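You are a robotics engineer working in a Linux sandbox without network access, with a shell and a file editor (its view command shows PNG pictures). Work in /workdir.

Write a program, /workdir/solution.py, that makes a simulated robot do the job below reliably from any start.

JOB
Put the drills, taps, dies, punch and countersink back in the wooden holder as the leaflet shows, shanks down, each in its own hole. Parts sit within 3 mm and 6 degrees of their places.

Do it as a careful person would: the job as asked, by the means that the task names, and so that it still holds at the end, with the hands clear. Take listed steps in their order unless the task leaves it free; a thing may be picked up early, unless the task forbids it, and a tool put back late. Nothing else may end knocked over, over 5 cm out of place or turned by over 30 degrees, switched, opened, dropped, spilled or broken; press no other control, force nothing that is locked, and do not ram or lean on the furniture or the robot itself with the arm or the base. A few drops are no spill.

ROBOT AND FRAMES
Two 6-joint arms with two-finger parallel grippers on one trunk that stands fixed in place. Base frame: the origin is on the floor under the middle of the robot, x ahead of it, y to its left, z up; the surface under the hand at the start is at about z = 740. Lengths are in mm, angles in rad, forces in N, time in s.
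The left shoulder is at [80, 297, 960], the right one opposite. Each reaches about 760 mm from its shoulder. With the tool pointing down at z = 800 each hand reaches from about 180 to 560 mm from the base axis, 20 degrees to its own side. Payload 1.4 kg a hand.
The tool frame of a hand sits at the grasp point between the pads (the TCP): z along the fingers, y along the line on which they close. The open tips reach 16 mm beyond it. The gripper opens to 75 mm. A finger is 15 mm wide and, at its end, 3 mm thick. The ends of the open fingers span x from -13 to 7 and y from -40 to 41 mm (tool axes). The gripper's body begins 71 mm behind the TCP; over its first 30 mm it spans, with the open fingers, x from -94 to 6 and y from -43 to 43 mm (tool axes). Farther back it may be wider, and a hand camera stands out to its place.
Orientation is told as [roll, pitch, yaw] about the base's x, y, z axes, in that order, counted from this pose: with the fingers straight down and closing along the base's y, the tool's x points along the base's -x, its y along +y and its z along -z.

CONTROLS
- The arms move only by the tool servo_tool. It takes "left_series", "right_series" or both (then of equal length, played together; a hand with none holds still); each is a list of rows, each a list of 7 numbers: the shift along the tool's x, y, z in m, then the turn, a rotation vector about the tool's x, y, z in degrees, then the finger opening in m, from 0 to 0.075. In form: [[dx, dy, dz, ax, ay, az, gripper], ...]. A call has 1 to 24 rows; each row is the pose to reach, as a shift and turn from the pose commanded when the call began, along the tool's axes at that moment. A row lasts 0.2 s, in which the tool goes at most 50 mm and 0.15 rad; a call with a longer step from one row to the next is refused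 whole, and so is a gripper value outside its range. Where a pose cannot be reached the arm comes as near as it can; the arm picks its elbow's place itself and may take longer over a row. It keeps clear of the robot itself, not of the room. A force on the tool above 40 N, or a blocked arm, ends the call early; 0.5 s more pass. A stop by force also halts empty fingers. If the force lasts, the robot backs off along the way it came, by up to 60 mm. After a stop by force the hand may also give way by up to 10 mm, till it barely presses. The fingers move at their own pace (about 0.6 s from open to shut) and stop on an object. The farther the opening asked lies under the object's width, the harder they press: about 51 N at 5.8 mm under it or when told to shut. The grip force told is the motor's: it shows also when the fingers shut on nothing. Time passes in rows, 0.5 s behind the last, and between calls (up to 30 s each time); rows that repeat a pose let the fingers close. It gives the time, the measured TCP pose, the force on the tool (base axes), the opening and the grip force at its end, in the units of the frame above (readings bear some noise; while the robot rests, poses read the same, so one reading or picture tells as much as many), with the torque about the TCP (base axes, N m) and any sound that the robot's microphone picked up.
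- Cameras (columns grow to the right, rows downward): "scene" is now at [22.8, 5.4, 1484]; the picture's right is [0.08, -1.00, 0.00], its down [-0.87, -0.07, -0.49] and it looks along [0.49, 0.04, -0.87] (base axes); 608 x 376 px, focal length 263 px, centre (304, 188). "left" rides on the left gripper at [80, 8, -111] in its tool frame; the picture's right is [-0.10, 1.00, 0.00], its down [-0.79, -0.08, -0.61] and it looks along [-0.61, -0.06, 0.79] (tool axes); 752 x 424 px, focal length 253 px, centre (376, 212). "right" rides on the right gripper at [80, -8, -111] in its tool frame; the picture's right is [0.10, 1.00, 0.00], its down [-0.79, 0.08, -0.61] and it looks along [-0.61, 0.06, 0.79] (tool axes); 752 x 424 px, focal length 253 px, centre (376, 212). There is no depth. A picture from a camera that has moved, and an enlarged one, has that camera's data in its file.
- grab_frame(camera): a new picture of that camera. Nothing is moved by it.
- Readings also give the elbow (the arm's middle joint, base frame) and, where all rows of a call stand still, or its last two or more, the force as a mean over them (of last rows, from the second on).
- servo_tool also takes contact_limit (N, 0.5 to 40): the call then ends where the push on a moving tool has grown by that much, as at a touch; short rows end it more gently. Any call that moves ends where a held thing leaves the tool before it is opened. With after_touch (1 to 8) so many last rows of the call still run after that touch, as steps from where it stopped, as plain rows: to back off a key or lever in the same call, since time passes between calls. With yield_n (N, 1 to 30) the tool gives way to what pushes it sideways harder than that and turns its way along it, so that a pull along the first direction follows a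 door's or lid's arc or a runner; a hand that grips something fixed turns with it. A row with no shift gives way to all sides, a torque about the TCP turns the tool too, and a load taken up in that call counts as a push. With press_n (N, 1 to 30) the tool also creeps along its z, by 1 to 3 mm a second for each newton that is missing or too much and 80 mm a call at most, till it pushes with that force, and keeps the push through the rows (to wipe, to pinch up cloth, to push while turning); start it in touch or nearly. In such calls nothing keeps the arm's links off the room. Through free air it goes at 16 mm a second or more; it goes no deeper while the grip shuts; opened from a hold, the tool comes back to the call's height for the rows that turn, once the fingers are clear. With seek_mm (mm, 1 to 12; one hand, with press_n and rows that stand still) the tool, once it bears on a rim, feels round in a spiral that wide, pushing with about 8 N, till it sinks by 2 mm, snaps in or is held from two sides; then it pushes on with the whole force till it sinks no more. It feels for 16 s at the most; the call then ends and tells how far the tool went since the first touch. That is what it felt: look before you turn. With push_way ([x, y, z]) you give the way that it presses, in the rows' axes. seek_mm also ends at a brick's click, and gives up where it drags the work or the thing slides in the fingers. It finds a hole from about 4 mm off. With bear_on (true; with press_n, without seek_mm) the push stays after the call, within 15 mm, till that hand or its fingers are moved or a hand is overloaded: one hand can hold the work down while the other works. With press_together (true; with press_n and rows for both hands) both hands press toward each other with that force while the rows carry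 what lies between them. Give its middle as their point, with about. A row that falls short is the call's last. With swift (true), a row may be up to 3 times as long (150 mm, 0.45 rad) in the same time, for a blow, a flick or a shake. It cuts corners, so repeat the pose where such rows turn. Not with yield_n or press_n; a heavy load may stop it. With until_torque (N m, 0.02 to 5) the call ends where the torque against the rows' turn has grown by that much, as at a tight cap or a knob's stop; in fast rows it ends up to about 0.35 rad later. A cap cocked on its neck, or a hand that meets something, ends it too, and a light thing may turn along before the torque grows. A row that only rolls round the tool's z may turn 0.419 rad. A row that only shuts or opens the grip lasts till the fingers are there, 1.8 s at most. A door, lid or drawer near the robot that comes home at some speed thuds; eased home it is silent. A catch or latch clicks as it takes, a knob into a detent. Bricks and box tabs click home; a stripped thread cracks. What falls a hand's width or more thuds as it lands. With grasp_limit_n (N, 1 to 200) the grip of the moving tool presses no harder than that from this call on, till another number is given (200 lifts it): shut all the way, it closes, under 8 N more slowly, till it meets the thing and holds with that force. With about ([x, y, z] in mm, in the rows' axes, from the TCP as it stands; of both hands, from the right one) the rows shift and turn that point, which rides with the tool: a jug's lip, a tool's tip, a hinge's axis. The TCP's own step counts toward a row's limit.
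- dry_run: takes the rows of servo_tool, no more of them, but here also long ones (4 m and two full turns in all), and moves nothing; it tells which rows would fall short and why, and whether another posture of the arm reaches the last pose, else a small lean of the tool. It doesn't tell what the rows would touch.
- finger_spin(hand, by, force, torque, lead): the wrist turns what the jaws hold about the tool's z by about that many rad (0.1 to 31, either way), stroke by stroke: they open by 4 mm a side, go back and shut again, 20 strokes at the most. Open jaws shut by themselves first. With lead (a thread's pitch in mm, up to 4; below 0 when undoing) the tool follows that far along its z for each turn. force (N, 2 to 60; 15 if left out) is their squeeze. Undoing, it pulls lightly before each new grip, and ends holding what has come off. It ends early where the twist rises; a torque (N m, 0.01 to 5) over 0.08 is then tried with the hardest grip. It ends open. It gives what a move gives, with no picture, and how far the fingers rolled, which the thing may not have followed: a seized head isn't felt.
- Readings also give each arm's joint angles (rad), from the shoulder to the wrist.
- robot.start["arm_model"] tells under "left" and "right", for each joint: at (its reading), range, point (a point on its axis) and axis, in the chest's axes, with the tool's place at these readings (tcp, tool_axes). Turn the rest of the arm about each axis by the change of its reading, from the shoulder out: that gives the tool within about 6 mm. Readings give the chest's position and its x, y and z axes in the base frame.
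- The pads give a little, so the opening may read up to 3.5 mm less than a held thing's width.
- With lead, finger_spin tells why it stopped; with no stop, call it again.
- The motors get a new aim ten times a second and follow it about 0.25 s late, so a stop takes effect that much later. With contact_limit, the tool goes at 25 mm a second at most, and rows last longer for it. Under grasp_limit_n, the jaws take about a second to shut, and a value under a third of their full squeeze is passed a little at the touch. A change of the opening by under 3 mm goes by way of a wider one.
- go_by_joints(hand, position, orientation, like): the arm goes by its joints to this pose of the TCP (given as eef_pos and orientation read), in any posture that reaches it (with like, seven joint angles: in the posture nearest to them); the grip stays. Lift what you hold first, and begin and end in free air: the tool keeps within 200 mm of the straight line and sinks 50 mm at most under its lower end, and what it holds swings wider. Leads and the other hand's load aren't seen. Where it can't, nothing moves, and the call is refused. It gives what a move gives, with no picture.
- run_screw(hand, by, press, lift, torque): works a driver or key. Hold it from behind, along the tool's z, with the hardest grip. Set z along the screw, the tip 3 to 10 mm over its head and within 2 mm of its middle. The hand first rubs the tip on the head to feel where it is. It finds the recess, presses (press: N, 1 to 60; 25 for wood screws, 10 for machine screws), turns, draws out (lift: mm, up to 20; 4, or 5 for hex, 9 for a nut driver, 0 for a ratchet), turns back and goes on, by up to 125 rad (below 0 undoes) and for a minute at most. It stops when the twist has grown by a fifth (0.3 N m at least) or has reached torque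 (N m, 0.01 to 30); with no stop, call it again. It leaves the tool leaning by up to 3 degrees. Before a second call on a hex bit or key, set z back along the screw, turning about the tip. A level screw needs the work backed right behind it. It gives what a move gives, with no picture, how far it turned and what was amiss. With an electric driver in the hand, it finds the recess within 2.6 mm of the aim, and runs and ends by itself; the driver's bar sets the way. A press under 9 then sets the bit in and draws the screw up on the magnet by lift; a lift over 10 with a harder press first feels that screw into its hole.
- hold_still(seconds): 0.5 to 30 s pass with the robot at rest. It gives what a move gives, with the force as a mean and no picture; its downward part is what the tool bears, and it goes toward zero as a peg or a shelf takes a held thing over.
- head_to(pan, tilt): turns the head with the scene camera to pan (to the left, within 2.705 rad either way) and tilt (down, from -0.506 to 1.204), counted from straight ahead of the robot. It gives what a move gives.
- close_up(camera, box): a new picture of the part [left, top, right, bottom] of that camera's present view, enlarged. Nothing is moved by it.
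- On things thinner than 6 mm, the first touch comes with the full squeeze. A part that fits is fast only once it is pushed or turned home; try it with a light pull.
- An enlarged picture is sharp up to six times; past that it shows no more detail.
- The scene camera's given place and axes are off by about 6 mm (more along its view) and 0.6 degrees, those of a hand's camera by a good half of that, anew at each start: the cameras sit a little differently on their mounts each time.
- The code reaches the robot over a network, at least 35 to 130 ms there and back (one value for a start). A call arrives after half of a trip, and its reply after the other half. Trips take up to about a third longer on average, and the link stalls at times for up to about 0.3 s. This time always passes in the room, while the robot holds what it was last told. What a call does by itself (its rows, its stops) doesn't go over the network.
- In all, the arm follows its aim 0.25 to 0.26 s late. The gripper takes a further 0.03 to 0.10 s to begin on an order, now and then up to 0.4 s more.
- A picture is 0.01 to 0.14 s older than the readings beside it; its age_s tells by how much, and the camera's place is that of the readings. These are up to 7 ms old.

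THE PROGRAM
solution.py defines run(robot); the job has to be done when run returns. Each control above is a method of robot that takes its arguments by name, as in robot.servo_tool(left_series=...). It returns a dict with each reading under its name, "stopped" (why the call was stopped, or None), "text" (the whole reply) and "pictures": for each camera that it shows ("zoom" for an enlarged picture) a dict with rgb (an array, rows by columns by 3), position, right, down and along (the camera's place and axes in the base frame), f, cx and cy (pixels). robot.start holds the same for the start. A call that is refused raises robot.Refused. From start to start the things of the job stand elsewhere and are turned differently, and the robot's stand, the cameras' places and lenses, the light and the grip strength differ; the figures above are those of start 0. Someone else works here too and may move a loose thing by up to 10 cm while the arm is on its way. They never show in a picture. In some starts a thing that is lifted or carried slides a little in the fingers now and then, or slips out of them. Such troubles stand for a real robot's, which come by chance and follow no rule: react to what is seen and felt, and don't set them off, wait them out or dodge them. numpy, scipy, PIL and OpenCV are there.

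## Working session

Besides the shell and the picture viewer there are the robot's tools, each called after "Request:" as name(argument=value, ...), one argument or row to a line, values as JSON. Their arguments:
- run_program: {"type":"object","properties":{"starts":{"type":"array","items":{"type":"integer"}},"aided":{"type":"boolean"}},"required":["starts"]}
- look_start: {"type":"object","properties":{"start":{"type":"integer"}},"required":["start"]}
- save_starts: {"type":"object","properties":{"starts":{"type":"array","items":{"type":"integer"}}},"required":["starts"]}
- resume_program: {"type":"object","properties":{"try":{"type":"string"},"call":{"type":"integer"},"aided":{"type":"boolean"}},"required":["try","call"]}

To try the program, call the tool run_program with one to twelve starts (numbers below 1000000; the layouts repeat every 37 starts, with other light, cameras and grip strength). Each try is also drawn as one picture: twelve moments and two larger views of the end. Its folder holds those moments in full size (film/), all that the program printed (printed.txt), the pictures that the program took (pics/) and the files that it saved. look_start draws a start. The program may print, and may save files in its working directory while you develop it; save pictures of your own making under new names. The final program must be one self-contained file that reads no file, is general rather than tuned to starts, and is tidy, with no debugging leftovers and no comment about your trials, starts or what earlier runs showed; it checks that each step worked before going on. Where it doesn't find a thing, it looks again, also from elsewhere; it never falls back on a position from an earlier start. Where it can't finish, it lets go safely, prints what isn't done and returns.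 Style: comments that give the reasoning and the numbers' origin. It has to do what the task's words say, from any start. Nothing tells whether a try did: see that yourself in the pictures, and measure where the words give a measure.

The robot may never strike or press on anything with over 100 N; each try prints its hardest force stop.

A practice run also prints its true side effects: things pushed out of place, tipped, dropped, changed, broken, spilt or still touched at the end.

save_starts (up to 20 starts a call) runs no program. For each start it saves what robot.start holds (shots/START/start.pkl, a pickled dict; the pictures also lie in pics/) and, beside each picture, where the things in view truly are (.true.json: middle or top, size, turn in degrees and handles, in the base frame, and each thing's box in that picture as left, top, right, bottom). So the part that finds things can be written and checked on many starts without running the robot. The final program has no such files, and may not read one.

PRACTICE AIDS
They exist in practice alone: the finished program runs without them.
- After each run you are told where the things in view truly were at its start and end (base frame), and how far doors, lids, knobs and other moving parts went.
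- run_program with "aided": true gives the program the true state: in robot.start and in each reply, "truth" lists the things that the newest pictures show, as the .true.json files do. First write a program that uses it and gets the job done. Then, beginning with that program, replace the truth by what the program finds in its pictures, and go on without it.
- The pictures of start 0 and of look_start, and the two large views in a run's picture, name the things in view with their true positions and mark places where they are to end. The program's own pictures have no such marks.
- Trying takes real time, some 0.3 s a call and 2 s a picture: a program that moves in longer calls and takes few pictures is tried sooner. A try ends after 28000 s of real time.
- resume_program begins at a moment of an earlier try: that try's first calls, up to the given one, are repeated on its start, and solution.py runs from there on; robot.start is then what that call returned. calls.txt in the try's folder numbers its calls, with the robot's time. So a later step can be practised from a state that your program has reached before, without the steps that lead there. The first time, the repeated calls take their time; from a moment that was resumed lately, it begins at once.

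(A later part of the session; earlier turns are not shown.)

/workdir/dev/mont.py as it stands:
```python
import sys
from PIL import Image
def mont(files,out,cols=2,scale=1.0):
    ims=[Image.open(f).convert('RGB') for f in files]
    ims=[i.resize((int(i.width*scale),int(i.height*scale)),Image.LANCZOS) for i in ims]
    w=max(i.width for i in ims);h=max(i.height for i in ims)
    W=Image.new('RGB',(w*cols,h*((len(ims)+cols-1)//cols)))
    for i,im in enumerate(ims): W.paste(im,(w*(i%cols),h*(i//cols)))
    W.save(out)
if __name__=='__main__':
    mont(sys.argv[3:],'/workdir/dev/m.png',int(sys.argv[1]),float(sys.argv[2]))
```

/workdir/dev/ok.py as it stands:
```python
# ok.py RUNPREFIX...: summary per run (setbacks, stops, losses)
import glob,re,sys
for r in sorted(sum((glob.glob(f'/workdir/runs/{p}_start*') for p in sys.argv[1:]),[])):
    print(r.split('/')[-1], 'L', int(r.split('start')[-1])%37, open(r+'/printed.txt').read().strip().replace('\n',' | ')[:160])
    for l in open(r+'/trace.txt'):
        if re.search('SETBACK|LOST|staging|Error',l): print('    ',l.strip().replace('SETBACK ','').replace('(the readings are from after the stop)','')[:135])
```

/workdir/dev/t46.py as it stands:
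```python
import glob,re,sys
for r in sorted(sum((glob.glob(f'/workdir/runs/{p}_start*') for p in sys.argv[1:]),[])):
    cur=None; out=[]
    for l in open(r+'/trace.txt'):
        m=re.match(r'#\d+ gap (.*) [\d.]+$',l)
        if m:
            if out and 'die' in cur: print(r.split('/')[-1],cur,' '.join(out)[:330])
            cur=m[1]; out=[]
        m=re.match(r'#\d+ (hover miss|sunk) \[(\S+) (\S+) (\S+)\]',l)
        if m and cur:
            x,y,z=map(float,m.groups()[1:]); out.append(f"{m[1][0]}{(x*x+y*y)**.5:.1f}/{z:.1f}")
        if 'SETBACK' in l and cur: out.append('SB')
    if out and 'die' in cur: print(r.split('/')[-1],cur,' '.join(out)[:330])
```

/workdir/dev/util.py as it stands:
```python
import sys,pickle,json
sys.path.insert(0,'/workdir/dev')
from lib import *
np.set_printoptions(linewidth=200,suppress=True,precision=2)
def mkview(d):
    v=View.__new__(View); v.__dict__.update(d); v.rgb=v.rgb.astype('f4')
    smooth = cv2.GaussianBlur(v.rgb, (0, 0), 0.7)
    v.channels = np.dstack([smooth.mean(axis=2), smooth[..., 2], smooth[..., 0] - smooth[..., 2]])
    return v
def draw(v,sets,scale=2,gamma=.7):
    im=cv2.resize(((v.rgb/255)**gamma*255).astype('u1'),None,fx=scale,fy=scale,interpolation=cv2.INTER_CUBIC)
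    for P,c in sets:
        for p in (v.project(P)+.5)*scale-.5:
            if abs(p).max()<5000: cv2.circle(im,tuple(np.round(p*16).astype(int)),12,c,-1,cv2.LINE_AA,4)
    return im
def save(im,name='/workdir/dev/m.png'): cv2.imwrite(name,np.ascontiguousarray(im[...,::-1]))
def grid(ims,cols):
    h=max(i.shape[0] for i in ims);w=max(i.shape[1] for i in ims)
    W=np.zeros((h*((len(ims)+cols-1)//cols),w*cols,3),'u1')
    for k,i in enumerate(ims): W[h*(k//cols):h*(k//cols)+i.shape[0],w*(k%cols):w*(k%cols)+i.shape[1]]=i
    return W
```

Request:
run_program(
  starts=[111,112,116,117,118,119,121,122],
  aided=true,
)

```text
start 111: the program ran to its end; ended at 554 s after 583 calls; force stops 0; side effects: none; picture: runs/033_start111/film.png
truly, at the start (base frame, mm): smallest twist drill middle [397.0, 228.0, 782.0], turned -80.0 degrees; smallest thread tap middle [303.0, 253.0, 773.0], turned -40.0 degrees; small twist drill middle [310.0, 212.0, 784.0], turned 0.0 degrees; small thread tap middle [389.0, 269.0, 780.0], turned 40.0 degrees; large twist drill middle [433.0, 277.0, 789.0], turned 80.0 degrees; large thread tap middle [440.0, 235.0, 782.0], turned 120.0 degrees; largest twist drill middle [259.0, 246.0, 798.0], turned 160.0 degrees; largest thread tap middle [353.0, 220.0, 785.0], turned -160.0 degrees; red dot punch middle [346.0, 261.0, 789.0], turned -120.0 degrees; gold countersink middle [250.0, 107.0, 767.0], turned 87.0 degrees; smallest thread die middle [273.0, -131.0, 744.0], turned -139.0 degrees; small thread die middle [247.0, -198.0, 745.0], turned -114.0 degrees; large thread die middle [233.0, -3.0, 747.0], turned -75.0 degrees; largest thread die middle [354.0, -313.0, 749.0], turned -5.0 degrees; leaflet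 middle [543.0, 22.0, 887.0], turned -89.0 degrees; white wash rack middle [350.0, 240.0, 752.0], turned -80.0 degrees
truly, at the end (base frame, mm): smallest twist drill middle [442.0, 84.0, 785.0], turned -98.0 degrees; smallest thread tap middle [400.0, 83.0, 776.0], turned -31.0 degrees; small twist drill middle [442.0, 37.0, 787.0], turned 6.0 degrees; small thread tap middle [400.0, 38.0, 783.0], turned 8.0 degrees; large twist drill middle [442.0, -14.0, 792.0], turned 43.0 degrees; large thread tap middle [400.0, -15.0, 785.0], turned 87.0 degrees; largest twist drill middle [442.0, -72.0, 802.0], turned 103.0 degrees; largest thread tap middle [400.0, -72.0, 788.0], turned 148.0 degrees; red dot punch middle [442.0, -127.0, 792.0], turned -140.0 degrees; gold countersink middle [400.0, -126.0, 775.0], turned 101.0 degrees; smallest thread die middle [352.0, 83.0, 759.0], turned -154.0 degrees; small thread die middle [353.0, 38.0, 760.0], turned -154.0 degrees; large thread die middle [352.0, -15.0, 762.0], turned -21.0 degrees; largest thread die middle [353.0, -72.0, 764.0], turned 14.0 degrees; white wash rack middle [349.0, 241.0, 752.0], turned -79.0 degrees; pin link middle [313.0, -434.0, 760.0], turned -95.0 degrees
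All the parts are in the holder.
calls 583 clock 554 real 545 seated 14 setbacks 3 lost 0

start 112: the program ran to its end; ended at 484 s after 589 calls; force stops 0; side effects: none; picture: runs/033_start112/film.png
truly, at the start (base frame, mm): smallest twist drill middle [456.0, 143.0, 782.0], turned -100.0 degrees; smallest thread tap middle [377.0, 200.0, 773.0], turned -60.0 degrees; small twist drill middle [370.0, 158.0, 784.0], turned -20.0 degrees; small thread tap middle [464.0, 184.0, 780.0], turned 20.0 degrees; large twist drill middle [507.0, 176.0, 789.0], turned 60.0 degrees; large thread tap middle [500.0, 135.0, 782.0], turned 100.0 degrees; largest twist drill middle [334.0, 207.0, 798.0], turned 140.0 degrees; largest thread tap middle [413.0, 150.0, 785.0], turned 180.0 degrees; red dot punch middle [420.0, 192.0, 789.0], turned -140.0 degrees; gold countersink middle [371.0, 298.0, 767.0], turned 131.0 degrees; smallest thread die middle [383.0, -20.0, 744.0], turned 73.0 degrees; small thread die middle [545.0, -213.0, 745.0], turned 22.0 degrees; large thread die middle [518.0, -280.0, 747.0], turned 86.0 degrees; largest thread die middle [371.0, -174.0, 749.0], turned -91.0 degrees; white wash rack middle [417.0, 171.0, 752.0], turned -100.0 degrees; door lever middle [139.0, 472.0, 1021.0], turned to -0.0 degrees (shut 0.0, open 40.0)
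truly, at the end (base frame, mm): smallest twist drill middle [542.0, 83.0, 785.0], turned -101.0 degrees; smallest thread tap middle [500.0, 84.0, 776.0], turned -61.0 degrees; small twist drill middle [542.0, 38.0, 787.0], turned -23.0 degrees; small thread tap middle [500.0, 38.0, 783.0], turned 6.0 degrees; large twist drill middle [542.0, -14.0, 792.0], turned 43.0 degrees; large thread tap middle [500.0, -15.0, 785.0], turned 85.0 degrees; largest twist drill middle [542.0, -72.0, 802.0], turned 124.0 degrees; largest thread tap middle [500.0, -72.0, 788.0], turned 174.0 degrees; red dot punch middle [542.0, -127.0, 792.0], turned -153.0 degrees; gold countersink middle [500.0, -126.0, 775.0], turned 108.0 degrees; smallest thread die middle [452.0, 83.0, 759.0], turned 86.0 degrees; small thread die middle [452.0, 38.0, 760.0], turned 42.0 degrees; large thread die middle [452.0, -15.0, 762.0], turned 109.0 degrees; largest thread die middle [452.0, -72.0, 764.0], turned -92.0 degrees; white wash rack middle [416.0, 171.0, 752.0], turned -100.0 degrees; pin link middle [345.0, -428.0, 760.0], turned -83.0 degrees
truly, parts that move: door lever turns from 0 (shut) to 40 (open) degrees: -0 at the start, -0 to -0 on the way, -0 at the end
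All the parts are in the holder.
calls 589 clock 484 real 531 seated 14 setbacks 2 lost 0

start 116: the program ran to its end; ended at 469 s after 541 calls; force stops 0; side effects: none; picture: runs/033_start116/film.png
truly, at the start (base frame, mm): smallest twist drill middle [426.0, 312.0, 782.0], turned -104.0 degrees; smallest thread tap middle [351.0, 374.0, 773.0], turned -64.0 degrees; small twist drill middle [341.0, 334.0, 784.0], turned -24.0 degrees; small thread tap middle [436.0, 353.0, 780.0], turned 16.0 degrees; large twist drill middle [479.0, 342.0, 789.0], turned 56.0 degrees; large thread tap middle [469.0, 301.0, 782.0], turned 96.0 degrees; largest twist drill middle [308.0, 385.0, 798.0], turned 136.0 degrees; largest thread tap middle [383.0, 323.0, 785.0], turned 176.0 degrees; red dot punch middle [394.0, 363.0, 789.0], turned -144.0 degrees; gold countersink middle [527.0, 204.0, 767.0], turned 41.0 degrees; smallest thread die middle [274.0, -20.0, 744.0], turned -52.0 degrees; small thread die middle [443.0, -106.0, 745.0], turned 127.0 degrees; large thread die middle [494.0, -250.0, 747.0], turned 122.0 degrees; largest thread die middle [294.0, 83.0, 749.0], turned -106.0 degrees; white wash rack middle [389.0, 343.0, 752.0], turned -104.0 degrees; leaflet middle [618.0, 87.0, 887.0], turned -90.0 degrees
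truly, at the end (base frame, mm): smallest twist drill middle [492.0, 183.0, 785.0], turned -122.0 degrees; smallest thread tap middle [450.0, 183.0, 776.0], turned -95.0 degrees; small twist drill middle [492.0, 137.0, 787.0], turned -51.0 degrees; small thread tap middle [450.0, 137.0, 783.0], turned -13.0 degrees; large twist drill middle [492.0, 86.0, 792.0], turned 23.0 degrees; large thread tap middle [450.0, 86.0, 785.0], turned 68.0 degrees; largest twist drill middle [492.0, 28.0, 802.0], turned 86.0 degrees; largest thread tap middle [450.0, 28.0, 788.0], turned 148.0 degrees; red dot punch middle [492.0, -26.0, 792.0], turned -171.0 degrees; gold countersink middle [450.0, -26.0, 775.0], turned 2.0 degrees; smallest thread die middle [402.0, 184.0, 759.0], turned -59.0 degrees; small thread die middle [403.0, 138.0, 760.0], turned 132.0 degrees; large thread die middle [402.0, 86.0, 762.0], turned 144.0 degrees; largest thread die middle [402.0, 28.0, 764.0], turned -72.0 degrees; pin link middle [295.0, -328.0, 760.0], turned -83.0 degrees; pin link middle [363.0, -334.0, 760.0], turned -95.0 degrees
truly, parts that move: door lever turns from 0 (shut) to 40 (open) degrees: -0 at the start, -0 to -0 on the way, -0 at the end
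All the parts are in the holder.
calls 541 clock 469 real 489 seated 14 setbacks 1 lost 0

start 117: the program ran to its end; ended at 395 s after 482 calls; force stops 0; side effects: none; picture: runs/033_start117/film.png
truly, at the start (base frame, mm): smallest twist drill middle [480.0, 200.0, 782.0], turned -83.0 degrees; smallest thread tap middle [388.0, 231.0, 773.0], turned -43.0 degrees; small twist drill middle [392.0, 190.0, 784.0], turned -3.0 degrees; small thread tap middle [475.0, 241.0, 780.0], turned 37.0 degrees; large twist drill middle [519.0, 247.0, 789.0], turned 77.0 degrees; large thread tap middle [523.0, 205.0, 782.0], turned 117.0 degrees; largest twist drill middle [344.0, 226.0, 798.0], turned 157.0 degrees; largest thread tap middle [436.0, 195.0, 785.0], turned -163.0 degrees; red dot punch middle [431.0, 236.0, 789.0], turned -123.0 degrees; gold countersink middle [287.0, 102.0, 767.0], turned -7.0 degrees; smallest thread die middle [297.0, -53.0, 744.0], turned 125.0 degrees; small thread die middle [614.0, -237.0, 745.0], turned -77.0 degrees; large thread die middle [401.0, -247.0, 747.0], turned 87.0 degrees; largest thread die middle [317.0, -121.0, 749.0], turned 160.0 degrees; white wash rack middle [434.0, 216.0, 752.0], turned -83.0 degrees; door lever middle [89.0, 522.0, 1021.0], turned to -0.0 degrees (shut 0.0, open 40.0)
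truly, at the end (base frame, mm): smallest twist drill middle [492.0, 134.0, 785.0], turned -90.0 degrees; smallest thread tap middle [450.0, 134.0, 776.0], turned -55.0 degrees; small twist drill middle [492.0, 87.0, 787.0], turned -10.0 degrees; small thread tap middle [450.0, 88.0, 783.0], turned 16.0 degrees; large twist drill middle [492.0, 36.0, 792.0], turned 51.0 degrees; large thread tap middle [450.0, 36.0, 785.0], turned 95.0 degrees; largest twist drill middle [492.0, -22.0, 802.0], turned 134.0 degrees; largest thread tap middle [450.0, -22.0, 788.0], turned -177.0 degrees; red dot punch middle [492.0, -76.0, 792.0], turned -144.0 degrees; gold countersink middle [450.0, -76.0, 775.0], turned -10.0 degrees; smallest thread die middle [403.0, 134.0, 759.0], turned 120.0 degrees; small thread die middle [402.0, 89.0, 760.0], turned -36.0 degrees; large thread die middle [402.0, 37.0, 762.0], turned 102.0 degrees; largest thread die middle [402.0, -23.0, 764.0], turned 144.0 degrees; pin link middle [295.0, -378.0, 760.0], turned -83.0 degrees; white wash rack middle [433.0, 216.0, 752.0], turned -83.0 degrees
truly, parts that move: door lever turns from 0 (shut) to 40 (open) degrees: -0 at the start, -0 to -0 on the way, -0 at the end
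All the parts are in the holder.
calls 482 clock 395 real 416 seated 14 setbacks 0 lost 0

start 118: the program ran to its end; ended at 428 s after 505 calls; force stops 0; side effects: none; picture: runs/033_start118/film.png
truly, at the start (base frame, mm): smallest twist drill middle [481.0, 176.0, 782.0], turned -89.0 degrees; smallest thread tap middle [392.0, 216.0, 773.0], turned -49.0 degrees; small twist drill middle [393.0, 174.0, 784.0], turned -9.0 degrees; small thread tap middle [480.0, 218.0, 780.0], turned 31.0 degrees; large twist drill middle [524.0, 219.0, 789.0], turned 71.0 degrees; large thread tap middle [525.0, 177.0, 782.0], turned 111.0 degrees; largest twist drill middle [348.0, 215.0, 798.0], turned 151.0 degrees; largest thread tap middle [437.0, 175.0, 785.0], turned -169.0 degrees; red dot punch middle [436.0, 217.0, 789.0], turned -129.0 degrees; gold countersink middle [373.0, 309.0, 767.0], turned -70.0 degrees; smallest thread die middle [395.0, -246.0, 744.0], turned 29.0 degrees; small thread die middle [485.0, -181.0, 745.0], turned 24.0 degrees; large thread die middle [284.0, 186.0, 747.0], turned -157.0 degrees; largest thread die middle [292.0, -280.0, 749.0], turned -78.0 degrees; white wash rack middle [437.0, 196.0, 752.0], turned -89.0 degrees; leaflet middle [624.0, -35.0, 887.0], turned -90.0 degrees
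truly, at the end (base frame, mm): smallest twist drill middle [492.0, 84.0, 785.0], turned -99.0 degrees; smallest thread tap middle [450.0, 84.0, 776.0], turned -63.0 degrees; small twist drill middle [492.0, 37.0, 787.0], turned -18.0 degrees; small thread tap middle [450.0, 38.0, 783.0], turned 9.0 degrees; large twist drill middle [492.0, -14.0, 792.0], turned 39.0 degrees; large thread tap middle [450.0, -15.0, 785.0], turned 90.0 degrees; largest twist drill middle [492.0, -72.0, 802.0], turned 125.0 degrees; largest thread tap middle [450.0, -73.0, 788.0], turned 176.0 degrees; red dot punch middle [492.0, -126.0, 792.0], turned -138.0 degrees; gold countersink middle [450.0, -126.0, 775.0], turned -139.0 degrees; smallest thread die middle [402.0, 84.0, 759.0], turned 56.0 degrees; small thread die middle [402.0, 38.0, 760.0], turned -28.0 degrees; large thread die middle [402.0, -14.0, 762.0], turned -123.0 degrees; largest thread die middle [402.0, -73.0, 764.0], turned -121.0 degrees; white wash rack middle [436.0, 196.0, 752.0], turned -89.0 degrees; pin link middle [295.0, -428.0, 760.0], turned -83.0 degrees
truly, parts that move: door lever turns from 0 (shut) to 40 (open) degrees: -0 at the start, -0 to -0 on the way, -0 at the end
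All the parts are in the holder.
calls 505 clock 428 real 460 seated 14 setbacks 0 lost 0

start 119: the program ran to its end; ended at 433 s after 546 calls; force stops 0; side effects: none; picture: runs/033_start119/film.png
truly, at the start (base frame, mm): smallest twist drill middle [561.0, 285.0, 782.0], turned -68.0 degrees; smallest thread tap middle [464.0, 291.0, 773.0], turned -28.0 degrees; small twist drill middle [480.0, 252.0, 784.0], turned 12.0 degrees; small thread tap middle [546.0, 324.0, 780.0], turned 52.0 degrees; large twist drill middle [587.0, 340.0, 789.0], turned 92.0 degrees; large thread tap middle [602.0, 301.0, 782.0], turned 132.0 degrees; largest twist drill middle [423.0, 274.0, 798.0], turned 172.0 degrees; largest thread tap middle [521.0, 268.0, 785.0], turned -148.0 degrees; red dot punch middle [505.0, 307.0, 789.0], turned -108.0 degrees; gold countersink middle [349.0, 192.0, 767.0], turned -40.0 degrees; smallest thread die middle [372.0, 2.0, 744.0], turned -64.0 degrees; small thread die middle [437.0, -127.0, 745.0], turned 5.0 degrees; large thread die middle [445.0, 12.0, 747.0], turned 74.0 degrees; largest thread die middle [524.0, -166.0, 749.0], turned 124.0 degrees; white wash rack middle [513.0, 288.0, 752.0], turned -68.0 degrees; pin link middle [395.0, -378.0, 760.0], turned -83.0 degrees
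truly, at the end (base frame, mm): smallest twist drill middle [592.0, 134.0, 785.0], turned -84.0 degrees; smallest thread tap middle [550.0, 134.0, 776.0], turned -45.0 degrees; small twist drill middle [592.0, 88.0, 787.0], turned -3.0 degrees; small thread tap middle [550.0, 88.0, 783.0], turned 26.0 degrees; large twist drill middle [592.0, 36.0, 792.0], turned 60.0 degrees; large thread tap middle [550.0, 36.0, 785.0], turned 104.0 degrees; largest twist drill middle [592.0, -22.0, 802.0], turned 144.0 degrees; largest thread tap middle [550.0, -22.0, 788.0], turned -177.0 degrees; red dot punch middle [592.0, -76.0, 792.0], turned -134.0 degrees; gold countersink middle [550.0, -76.0, 775.0], turned -47.0 degrees; smallest thread die middle [502.0, 134.0, 759.0], turned -38.0 degrees; small thread die middle [502.0, 88.0, 760.0], turned 1.0 degrees; large thread die middle [502.0, 35.0, 762.0], turned 91.0 degrees; largest thread die middle [502.0, -22.0, 764.0], turned 130.0 degrees; pin link middle [395.0, -378.0, 760.0], turned -83.0 degrees; white wash rack middle [512.0, 288.0, 752.0], turned -68.0 degrees
truly, parts that move: door lever turns from 0 (shut) to 40 (open) degrees: -0 at the start, -0 to -0 on the way, -0 at the end
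All the parts are in the holder.
calls 546 clock 433 real 460 seated 14 setbacks 1 lost 0

start 121: the program ran to its end; ended at 455 s after 554 calls; force stops 0; side effects: none; picture: runs/033_start121/film.png
truly, at the start (base frame, mm): smallest twist drill middle [490.0, 189.0, 782.0], turned -119.0 degrees; smallest thread tap middle [434.0, 269.0, 773.0], turned -79.0 degrees; small twist drill middle [413.0, 232.0, 784.0], turned -39.0 degrees; small thread tap middle [510.0, 226.0, 780.0], turned 1.0 degrees; large twist drill middle [549.0, 205.0, 789.0], turned 41.0 degrees; large thread tap middle [528.0, 168.0, 782.0], turned 81.0 degrees; largest twist drill middle [395.0, 290.0, 798.0], turned 121.0 degrees; largest thread tap middle [452.0, 211.0, 785.0], turned 161.0 degrees; red dot punch middle [472.0, 247.0, 789.0], turned -159.0 degrees; gold countersink middle [628.0, -48.0, 767.0], turned -62.0 degrees; smallest thread die middle [425.0, 35.0, 744.0], turned -6.0 degrees; small thread die middle [395.0, -187.0, 745.0], turned 49.0 degrees; large thread die middle [527.0, -194.0, 747.0], turned -106.0 degrees; largest thread die middle [399.0, -328.0, 749.0], turned -11.0 degrees; door lever middle [189.0, 472.0, 1021.0], turned to -0.0 degrees (shut 0.0, open 40.0); white wash rack middle [462.0, 229.0, 752.0], turned -119.0 degrees
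truly, at the end (base frame, mm): smallest twist drill middle [592.0, 83.0, 785.0], turned -127.0 degrees; smallest thread tap middle [550.0, 84.0, 776.0], turned -98.0 degrees; small twist drill middle [592.0, 37.0, 787.0], turned -55.0 degrees; small thread tap middle [550.0, 38.0, 783.0], turned -17.0 degrees; large twist drill middle [592.0, -14.0, 792.0], turned 19.0 degrees; large thread tap middle [550.0, -15.0, 785.0], turned 65.0 degrees; largest twist drill middle [592.0, -73.0, 802.0], turned 88.0 degrees; largest thread tap middle [550.0, -72.0, 788.0], turned 136.0 degrees; red dot punch middle [592.0, -126.0, 792.0], turned -168.0 degrees; gold countersink middle [551.0, -126.0, 775.0], turned -45.0 degrees; smallest thread die middle [502.0, 83.0, 759.0], turned 4.0 degrees; small thread die middle [503.0, 38.0, 760.0], turned 67.0 degrees; large thread die middle [502.0, -15.0, 762.0], turned -86.0 degrees; largest thread die middle [502.0, -72.0, 764.0], turned 21.0 degrees; white wash rack middle [461.0, 229.0, 752.0], turned -119.0 degrees; door lever middle [189.0, 472.0, 1021.0], turned to -0.0 degrees (shut 0.0, open 40.0)
truly, parts that move: door lever turns from 0 (shut) to 40 (open) degrees: -0 at the start, -0 to -0 on the way, -0 at the end
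All the parts are in the holder.
calls 554 clock 455 real 500 seated 14 setbacks 0 lost 0

start 122: the program ran to its end; ended at 407 s after 497 calls; force stops 0; side effects: none; picture: runs/033_start122/film.png
truly, at the start (base frame, mm): smallest twist drill middle [470.0, 201.0, 782.0], turned -78.0 degrees; smallest thread tap middle [375.0, 224.0, 773.0], turned -39.0 degrees; small twist drill middle [384.0, 183.0, 784.0], turned 2.0 degrees; small thread tap middle [462.0, 242.0, 780.0], turned 41.0 degrees; large twist drill middle [505.0, 251.0, 789.0], turned 82.0 degrees; large thread tap middle [513.0, 210.0, 782.0], turned 122.0 degrees; largest twist drill middle [332.0, 216.0, 798.0], turned 162.0 degrees; largest thread tap middle [427.0, 192.0, 785.0], turned -158.0 degrees; red dot punch middle [419.0, 233.0, 789.0], turned -118.0 degrees; gold countersink middle [426.0, 303.0, 767.0], turned -80.0 degrees; smallest thread die middle [304.0, -267.0, 744.0], turned -10.0 degrees; small thread die middle [302.0, -47.0, 745.0], turned 48.0 degrees; large thread die middle [315.0, 22.0, 747.0], turned -52.0 degrees; largest thread die middle [381.0, -167.0, 749.0], turned -27.0 degrees; white wash rack middle [423.0, 213.0, 752.0], turned -78.0 degrees; leaflet middle [622.0, 60.0, 887.0], turned -91.0 degrees
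truly, at the end (base frame, mm): smallest twist drill middle [492.0, 134.0, 785.0], turned -87.0 degrees; smallest thread tap middle [450.0, 134.0, 776.0], turned -47.0 degrees; small twist drill middle [492.0, 87.0, 787.0], turned -7.0 degrees; small thread tap middle [450.0, 88.0, 783.0], turned 22.0 degrees; large twist drill middle [492.0, 36.0, 792.0], turned 56.0 degrees; large thread tap middle [450.0, 36.0, 785.0], turned 99.0 degrees; largest twist drill middle [493.0, -22.0, 802.0], turned 141.0 degrees; largest thread tap middle [451.0, -22.0, 788.0], turned -172.0 degrees; red dot punch middle [492.0, -76.0, 792.0], turned -128.0 degrees; gold countersink middle [450.0, -76.0, 775.0], turned -145.0 degrees; smallest thread die middle [403.0, 133.0, 759.0], turned -10.0 degrees; small thread die middle [402.0, 87.0, 760.0], turned 72.0 degrees; large thread die middle [402.0, 35.0, 762.0], turned -33.0 degrees; largest thread die middle [402.0, -22.0, 764.0], turned -31.0 degrees; white wash rack middle [422.0, 213.0, 752.0], turned -79.0 degrees; pin link middle [295.0, -378.0, 760.0], turned -83.0 degrees
All the parts are in the holder.
calls 497 clock 407 real 432 seated 14 setbacks 0 lost 0
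```

```bash
cd /workdir/dev; python3 ok.py 033; python3 t46.py 033 | awk 'NF>11' | cut -c1-260
```

```text
033_start111 L 0 All the parts are in the holder. | calls 583 clock 554 real 545 seated 14 setbacks 3 lost 0
     #40 the 14 mm drill cannot be made out in the fingers
     #57 the 14 mm drill cannot be made out in the fingers
     #505 the M10 die is not where it was
033_start112 L 1 All the parts are in the holder. | calls 589 clock 484 real 531 seated 14 setbacks 2 lost 0
     #139 the 6.8 mm drill cannot be made out in the fingers
     #211 the 6.8 mm drill does not go into its hole
033_start116 L 5 All the parts are in the holder. | calls 541 clock 469 real 489 seated 14 setbacks 1 lost 0
     #340 the countersink is not where it was
033_start117 L 6 All the parts are in the holder. | calls 482 clock 395 real 416 seated 14 setbacks 0 lost 0
033_start118 L 7 All the parts are in the holder. | calls 505 clock 428 real 460 seated 14 setbacks 0 lost 0
033_start119 L 8 All the parts are in the holder. | calls 546 clock 433 real 460 seated 14 setbacks 1 lost 0
     #494 the M8 die is not where it was
033_start121 L 10 All the parts are in the holder. | calls 554 clock 455 real 500 seated 14 setbacks 0 lost 0
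     #32 staging countersink [22 -335 27]
033_start122 L 11 All the parts are in the holder. | calls 497 clock 407 real 432 seated 14 setbacks 0 lost 0
033_start111 M16 die h2.9/3.2 h1.4/4.3 h1.4/3.7 h2.0/2.8 h1.7/5.6 h2.5/4.0 h1.8/3.5 h1.9/3.6 h1.2/3.7 s1.4/-4.9
033_start119 M12 die h3.8/2.8 h1.7/0.1 h0.3/3.8 s1.0/-0.6 s1.0/-0.6 s0.9/-0.7 s0.8/-0.8 s0.8/-0.9 h3.2/5.8 h0.8/2.3 s1.0/-3.2
033_start119 M8 die h3.9/1.4 h0.8/4.2 s1.7/0.5 s1.7/0.6 s0.9/-0.3 s0.8/-0.3 s0.7/-0.4 h1.6/2.4 h4.2/-0.7 h0.6/6.4 s2.5/-1.9 s1.6/-1.8
```

```bash
cd /workdir/dev; python3 tt.py 033_start112 125 235 "6.8 mm drill" "orient|gold|refine|die [0-9]|examine" | cut -c1-100 | head -80
```

```text
   true@126 [-44.1  59.3  42. ] tilt 0 yaw -100
#129 pick miss [0.42 0.59 1.37]
#130 gap 6.8 mm drill 5.5
   true@135 [43.  -1.7 91. ] tilt 0 yaw -102
#139 load [0.22 0.98] [-3.98 2.31 5.69] [1.07 1.92]
#139 SETBACK the 6.8 mm drill cannot be made out in the fingers
   true@143 [42.  -1.7 93. ] tilt 0 yaw -102
#145 load [0.43 0.76] [-6.73 3.65 7.02] [4.39 8.63]
   true@148 [48.   1.3 69. ] tilt 10 yaw -102
#149 load [0.1 0.97] [0.07 -0.01 0] [-0.01 0.02]
#149 hover miss None
   true@151 [40.   0.3 81. ] tilt 9 yaw -102
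#152 load [0.5 0.73] [1.53 -0.77 -2.62] [-1.9 -3.83]
   true@155 [43.  -1.7 69. ] tilt 5 yaw -102
#156 load [0.17 0.95] [-0.94 0.48 0] [-0.07 -0.08]
#156 hover miss None
   true@158 [42.  -1.7 87. ] tilt 4 yaw -102
#159 load [0.72 0.97] [-0.75 0.38 3.66] [-2.08 -3.81]
   true@162 [51.  -4.7 69. ] tilt 1 yaw -102
#163 load [0.49 0.95] [0.08 -0.04 0] [-0.01 -0]
#163 hover miss [2.94 -0.84 7.77]
   true@165 [49.  -3.7 69. ] tilt 1 yaw -102
#166 load [0.49 0.98] [0.04 -0.02 0] [-0.02 -0.03]
#166 hover miss [1.19 -0.31 7.76]
   true@168 [53.  -4.7 69. ] tilt 2 yaw -102
#168 sunk [4.87 -1.92 7.67] [1.5 -0.4 7.8]
   true@170 [49.  -3.7 92. ] tilt 1 yaw -102
#171 load [0.48 0.98] [-0.58 0.29 0.47] [-0.14 -0.3]
   true@173 [53.  -5.7 69. ] tilt 1 yaw -103
#174 load [0.47 0.97] [0.4 -0.21 0] [0.03 0.01]
#174 hover miss [4.33 -2.56 8.24]
   true@176 [50.  -4.7 69. ] tilt 1 yaw -102
#177 load [0.45 0.95] [0.04 -0.03 0] [-0.02 -0.01]
#177 hover miss [1.65 -1.05 8.24]
#180 load [0.48 0.97] [0.09 -0.04 0] [-0 -0]
#180 hover miss [1.78 -0.59 8.26]
#183 load [0.46 0.98] [-0.16 0.08 -0] [-0 -0.02]
#183 hover miss [2.99 -1.37 8.26]
   true@185 [49.  -3.7 69. ] tilt 1 yaw -102
#186 load [0.48 0.98] [0.06 -0.03 0] [-0 -0.01]
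#186 hover miss [0.66 -0.15 8.3]
   true@188 [53.  -5.7 69. ] tilt 2 yaw -102
#188 sunk [4.45 -1.79 8.21] [0.8 -0.3 11.1]
   true@190 [46.  -2.7 84. ] tilt 1 yaw -102
#191 load [0.47 0.97] [-1 0.53 0.54] [0.02 -0.06]
   true@193 [53.  -5.7 69. ] tilt 1 yaw -102
#194 load [0.48 0.96] [0.65 -0.34 0] [0.02 0.06]
#194 hover miss [4.3 -1.85 8.77]
   true@196 [52.  -4.7 69. ] tilt 1 yaw -102
#197 load [0.5 0.94] [0.19 -0.1 0] [0 0.04]
#197 hover miss [3.93 -0.85 8.78]
   true@199 [52.  -5.7 69. ] tilt 1 yaw -102
#200 load [0.51 0.97] [0.22 -0.13 0] [0.01 0.02]
#200 hover miss [4.19 -2.26 8.83]
   true@202 [49.  -3.7 69. ] tilt 1 yaw -102
#203 load [0.45 0.97] [0 0 0] [-0.01 0]
#203 hover miss [0.49 -0.37 8.79]
   true@205 [53.  -5.7 69. ] tilt 1 yaw -102
#205 sunk [5.14 -2.41 8.61] [2.3 -0.2 11.6]
   true@207 [45.  -2.7 82. ] tilt 1 yaw -101
#208 load [0.56 0.98] [-1.08 0.53 -0.84] [0.3 0.58]
   true@210 [51.  -5.7 69. ] tilt 1 yaw -101
#211 load [0.44 0.97] [0.14 -0.06 0] [0.01 0.02]
#211 hover miss [2.31 -2.01 7.9]
#211 SETBACK the 6.8 mm drill does not go into its hole
   true@215 [ 30.9 160.3  55. ] tilt 1 yaw -85
   true@217 [ 35.9 161.3  37. ] tilt 2 yaw -84
#217 set down 6.8 mm drill [5.93 -3.74 6.58]
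   true@219 [ 37.9 161.3  37. ] tilt 2 yaw -84
#219 set down 6.8 mm drill [7.89 -2.75 6.5]
#226 grip 6.8 mm drill [left 30 21.8]
#232 pick miss [0.07 -0.21 -0.1]
#233 gap 6.8 mm drill 5.5
```

```bash
cd /workdir/dev; python3 tt.py 033_start111 28 90 "14 mm drill" "gold|refine|die [0-9]|examine" | cut -c1-120 | head -50; cat ov.py
```

```text
   true@30 [-141.   162.4   58. ] tilt 0 yaw 160
#30 orient left False [37 171] [0.86 0.92] [0.28 0.2 0.23 -0 -0 0] [-0.05 0.05]
#30 pick miss [-1 -1.02 0.86]
#31 gap 14 mm drill 12.9
   true@36 [  42.  -157.6  113. ] tilt 0 yaw 159
#36 orient left False [182] [0.99] [-1.26 -0.58 1.01 -0 0 0] [0 0]
   true@38 [  39.  -155.6  107. ] tilt 1 yaw 159
#38 orient right False [701 215] [0.91 0.92] [3.81 -2.66 -2.65 -0.02 -0 -0] [0.29 -0.52]
#39 orient right False [388] [0.94] [0.18 0.33 0.63 -0 0 -0] [-0 0]
#40 orient left False [181] [0.97] [0.24 0.02 -0.28 0 -0 -0] [-0 0]
#40 load [0.26 0.66] [-3.02 3.84 -5.62] [0.04 -0.04]
#40 SETBACK the 14 mm drill cannot be made out in the fingers
   true@43 [  41.  -156.6  109. ] tilt 1 yaw 160
#43 orient left False [185] [0.98] [-0.79 -0.23 -0.72 0 0 -0] [0 0]
#44 orient right False [402] [0.94] [-0.07 0.15 0.07 -0 -0 -0] [-0 -0]
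#45 orient left False [180] [0.96] [0.06 0.02 -0.19 -0 0 -0] [0 0]
#45 load [0.53 0.6] [-2.77 3.52 -5.32] [-2.39 -2.14]
   true@47 [  47.  -161.6   95. ] tilt 4 yaw 160
#47 orient right False [411] [0.94] [-0.09 0.15 0.04 -0 -0 -0] [0 -0]
#48 orient left False [174] [0.95] [0.73 -0.4 1.06 -0 -0 0] [-0 0]
#48 load [0.3 0.73] [-0.11 0.13 0] [-0.03 -0.03]
#48 hover miss None
   true@50 [  43.  -157.6  115. ] tilt 4 yaw 160
#50 orient right False [415] [0.95] [-0.06 0.05 0 -0 -0 -0] [0 -0]
#51 orient left False [172] [0.95] [-0.51 0.16 -1.25 0 0 0] [0 -0]
#51 load [0.53 0.42] [-0.09 -0.03 -7.02] [-1.15 -0.68]
   true@53 [  50.  -163.6  107. ] tilt 4 yaw 160
#53 orient right False [410] [0.95] [-0.02 0.04 -0.01 -0 -0 -0] [-0 -0]
#54 orient left False [166] [0.96] [0.43 -0.14 0.13 -0 -0 -0] [-0 -0]
#54 load [0.28 0.59] [0.22 -0.26 0] [0.02 0.02]
#54 hover miss None
   true@56 [  49.  -164.6  125. ] tilt 5 yaw 160
#56 orient right False [383] [0.95] [0 0.03 0.02 -0 -0 -0] [-0 -0]
#57 orient left False [159] [0.98] [0.64 0.28 0.69 -0 -0 0] [0 -0]
#57 load [0.45 0.17] [-8.08 7.69 -8.31] [2.86 2.54]
#57 SETBACK the 14 mm drill cannot be made out in the fingers
   true@61 [-177.  -163.6   86. ] tilt 5 yaw 137
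#61 orient left False [386] [0.95] [0.78 3.28 -0.97 0.01 -0 0] [-0 -0]
   true@63 [-176.  -169.6   65. ] tilt 5 yaw 137
#63 orient left False [392] [0.93] [-0.08 -0.36 0 -0 0 0] [0 0]
#63 set down 14 mm drill [-0.37 -0.87 -2.9]
   true@67 [-177.  -165.6   54. ] tilt 0 yaw 137
#67 orient left False [694 178] [0.96 0.97] [0.34 -2.63 1.91 0 -0 -0] [0.06 -0.02]
#69 orient right False [647 191] [0.98 0.99] [0.18 -0.01 0.85 0.01 -0 -0] [0.25 -0.6]
#69 grip 14 mm drill [right 20 29]
#71 orient right False [562 80] [0.96 1] [0.12 -3.68 -0.49 -0.01 -0 0] [-0.03 -0.23]
#72 orient right False [378] [0.94] [-0.11 0.26 -0.27 -0 -0 -0] [-0 -0]
#75 orient right False [173] [0.95] [-0.48 1.28 -0.01 -0 0 0] [0 -0]
#75 pick miss [-2.52 1.29 0.77]
#77 orient right False [172] [0.97] [1.14 -0.53 -0.17 -0 -0 -0] [-0 -0]
# ov.py RUNDIR scale cols n[:name][:crop]... : overlays of logged measurements
from util import *
import glob
from PIL import Image
def getview(run,n,cam=None):
    n-=sum(int(l.split()[0][1:])<n for l in open(run+'/trace.txt') if 'was refused' in l and l.startswith('#'))
    calls=[int(l.split()[0]) for l in open(run+'/calls.txt') if 'close_up' in l or 'grab_frame' in l]
    f=sorted(glob.glob(f'{run}/pics/*.png'),key=lambda f:int(f.split('/')[-1].split('_')[0]))[3:][calls.index(n)]; j=json.load(open(f[:-4]+'.json'))
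    j['rgb']=np.array(Image.open(f).convert('RGB')); v=View(j)
    if cam is not None: v.camera=cam
    return v
if __name__=='__main__':
    run=glob.glob(f'/workdir/runs/{sys.argv[1]}*')[0]; LOG,H=pickle.load(open(run+'/log.pkl','rb')); sc=float(sys.argv[2]); ims=[]
    for a in sys.argv[4:]:
        n,name,crop=(a.split(':')+['',''])[:3]; n=int(n); E=[e for e in LOG if e[0]==n and name in e[2]]
        v=getview(run,n,E[-1][1] if E else None); im=draw(v,[(E[-1][5],(255,0,0))] if E else [],sc,.8)
        if crop and E:
            c=(v.project(E[-1][5]).mean(0)*sc).astype(int); h=int(int(crop)*sc); im=im[max(0,c[1]-h):c[1]+h,max(0,c[0]-h):c[0]+h]
        im=np.ascontiguousarray(im); cv2.putText(im,str(n),(3,14),0,.5,(0,0,255),1); ims.append(im)
    save(grid(ims,int(sys.argv[3])))
```

```bash
cd /workdir/dev; python3 ov.py 033_start112 0.66 3 138:drill 139:drill 162:drill 163:drill 144:drill 145:drill && cp m.png m0.png && python3 ov.py 033_start111 0.66 3 39:drill 40:drill 44:drill && python3 mont.py 1 1 m0.png m.png
```

```text
(no output)
```

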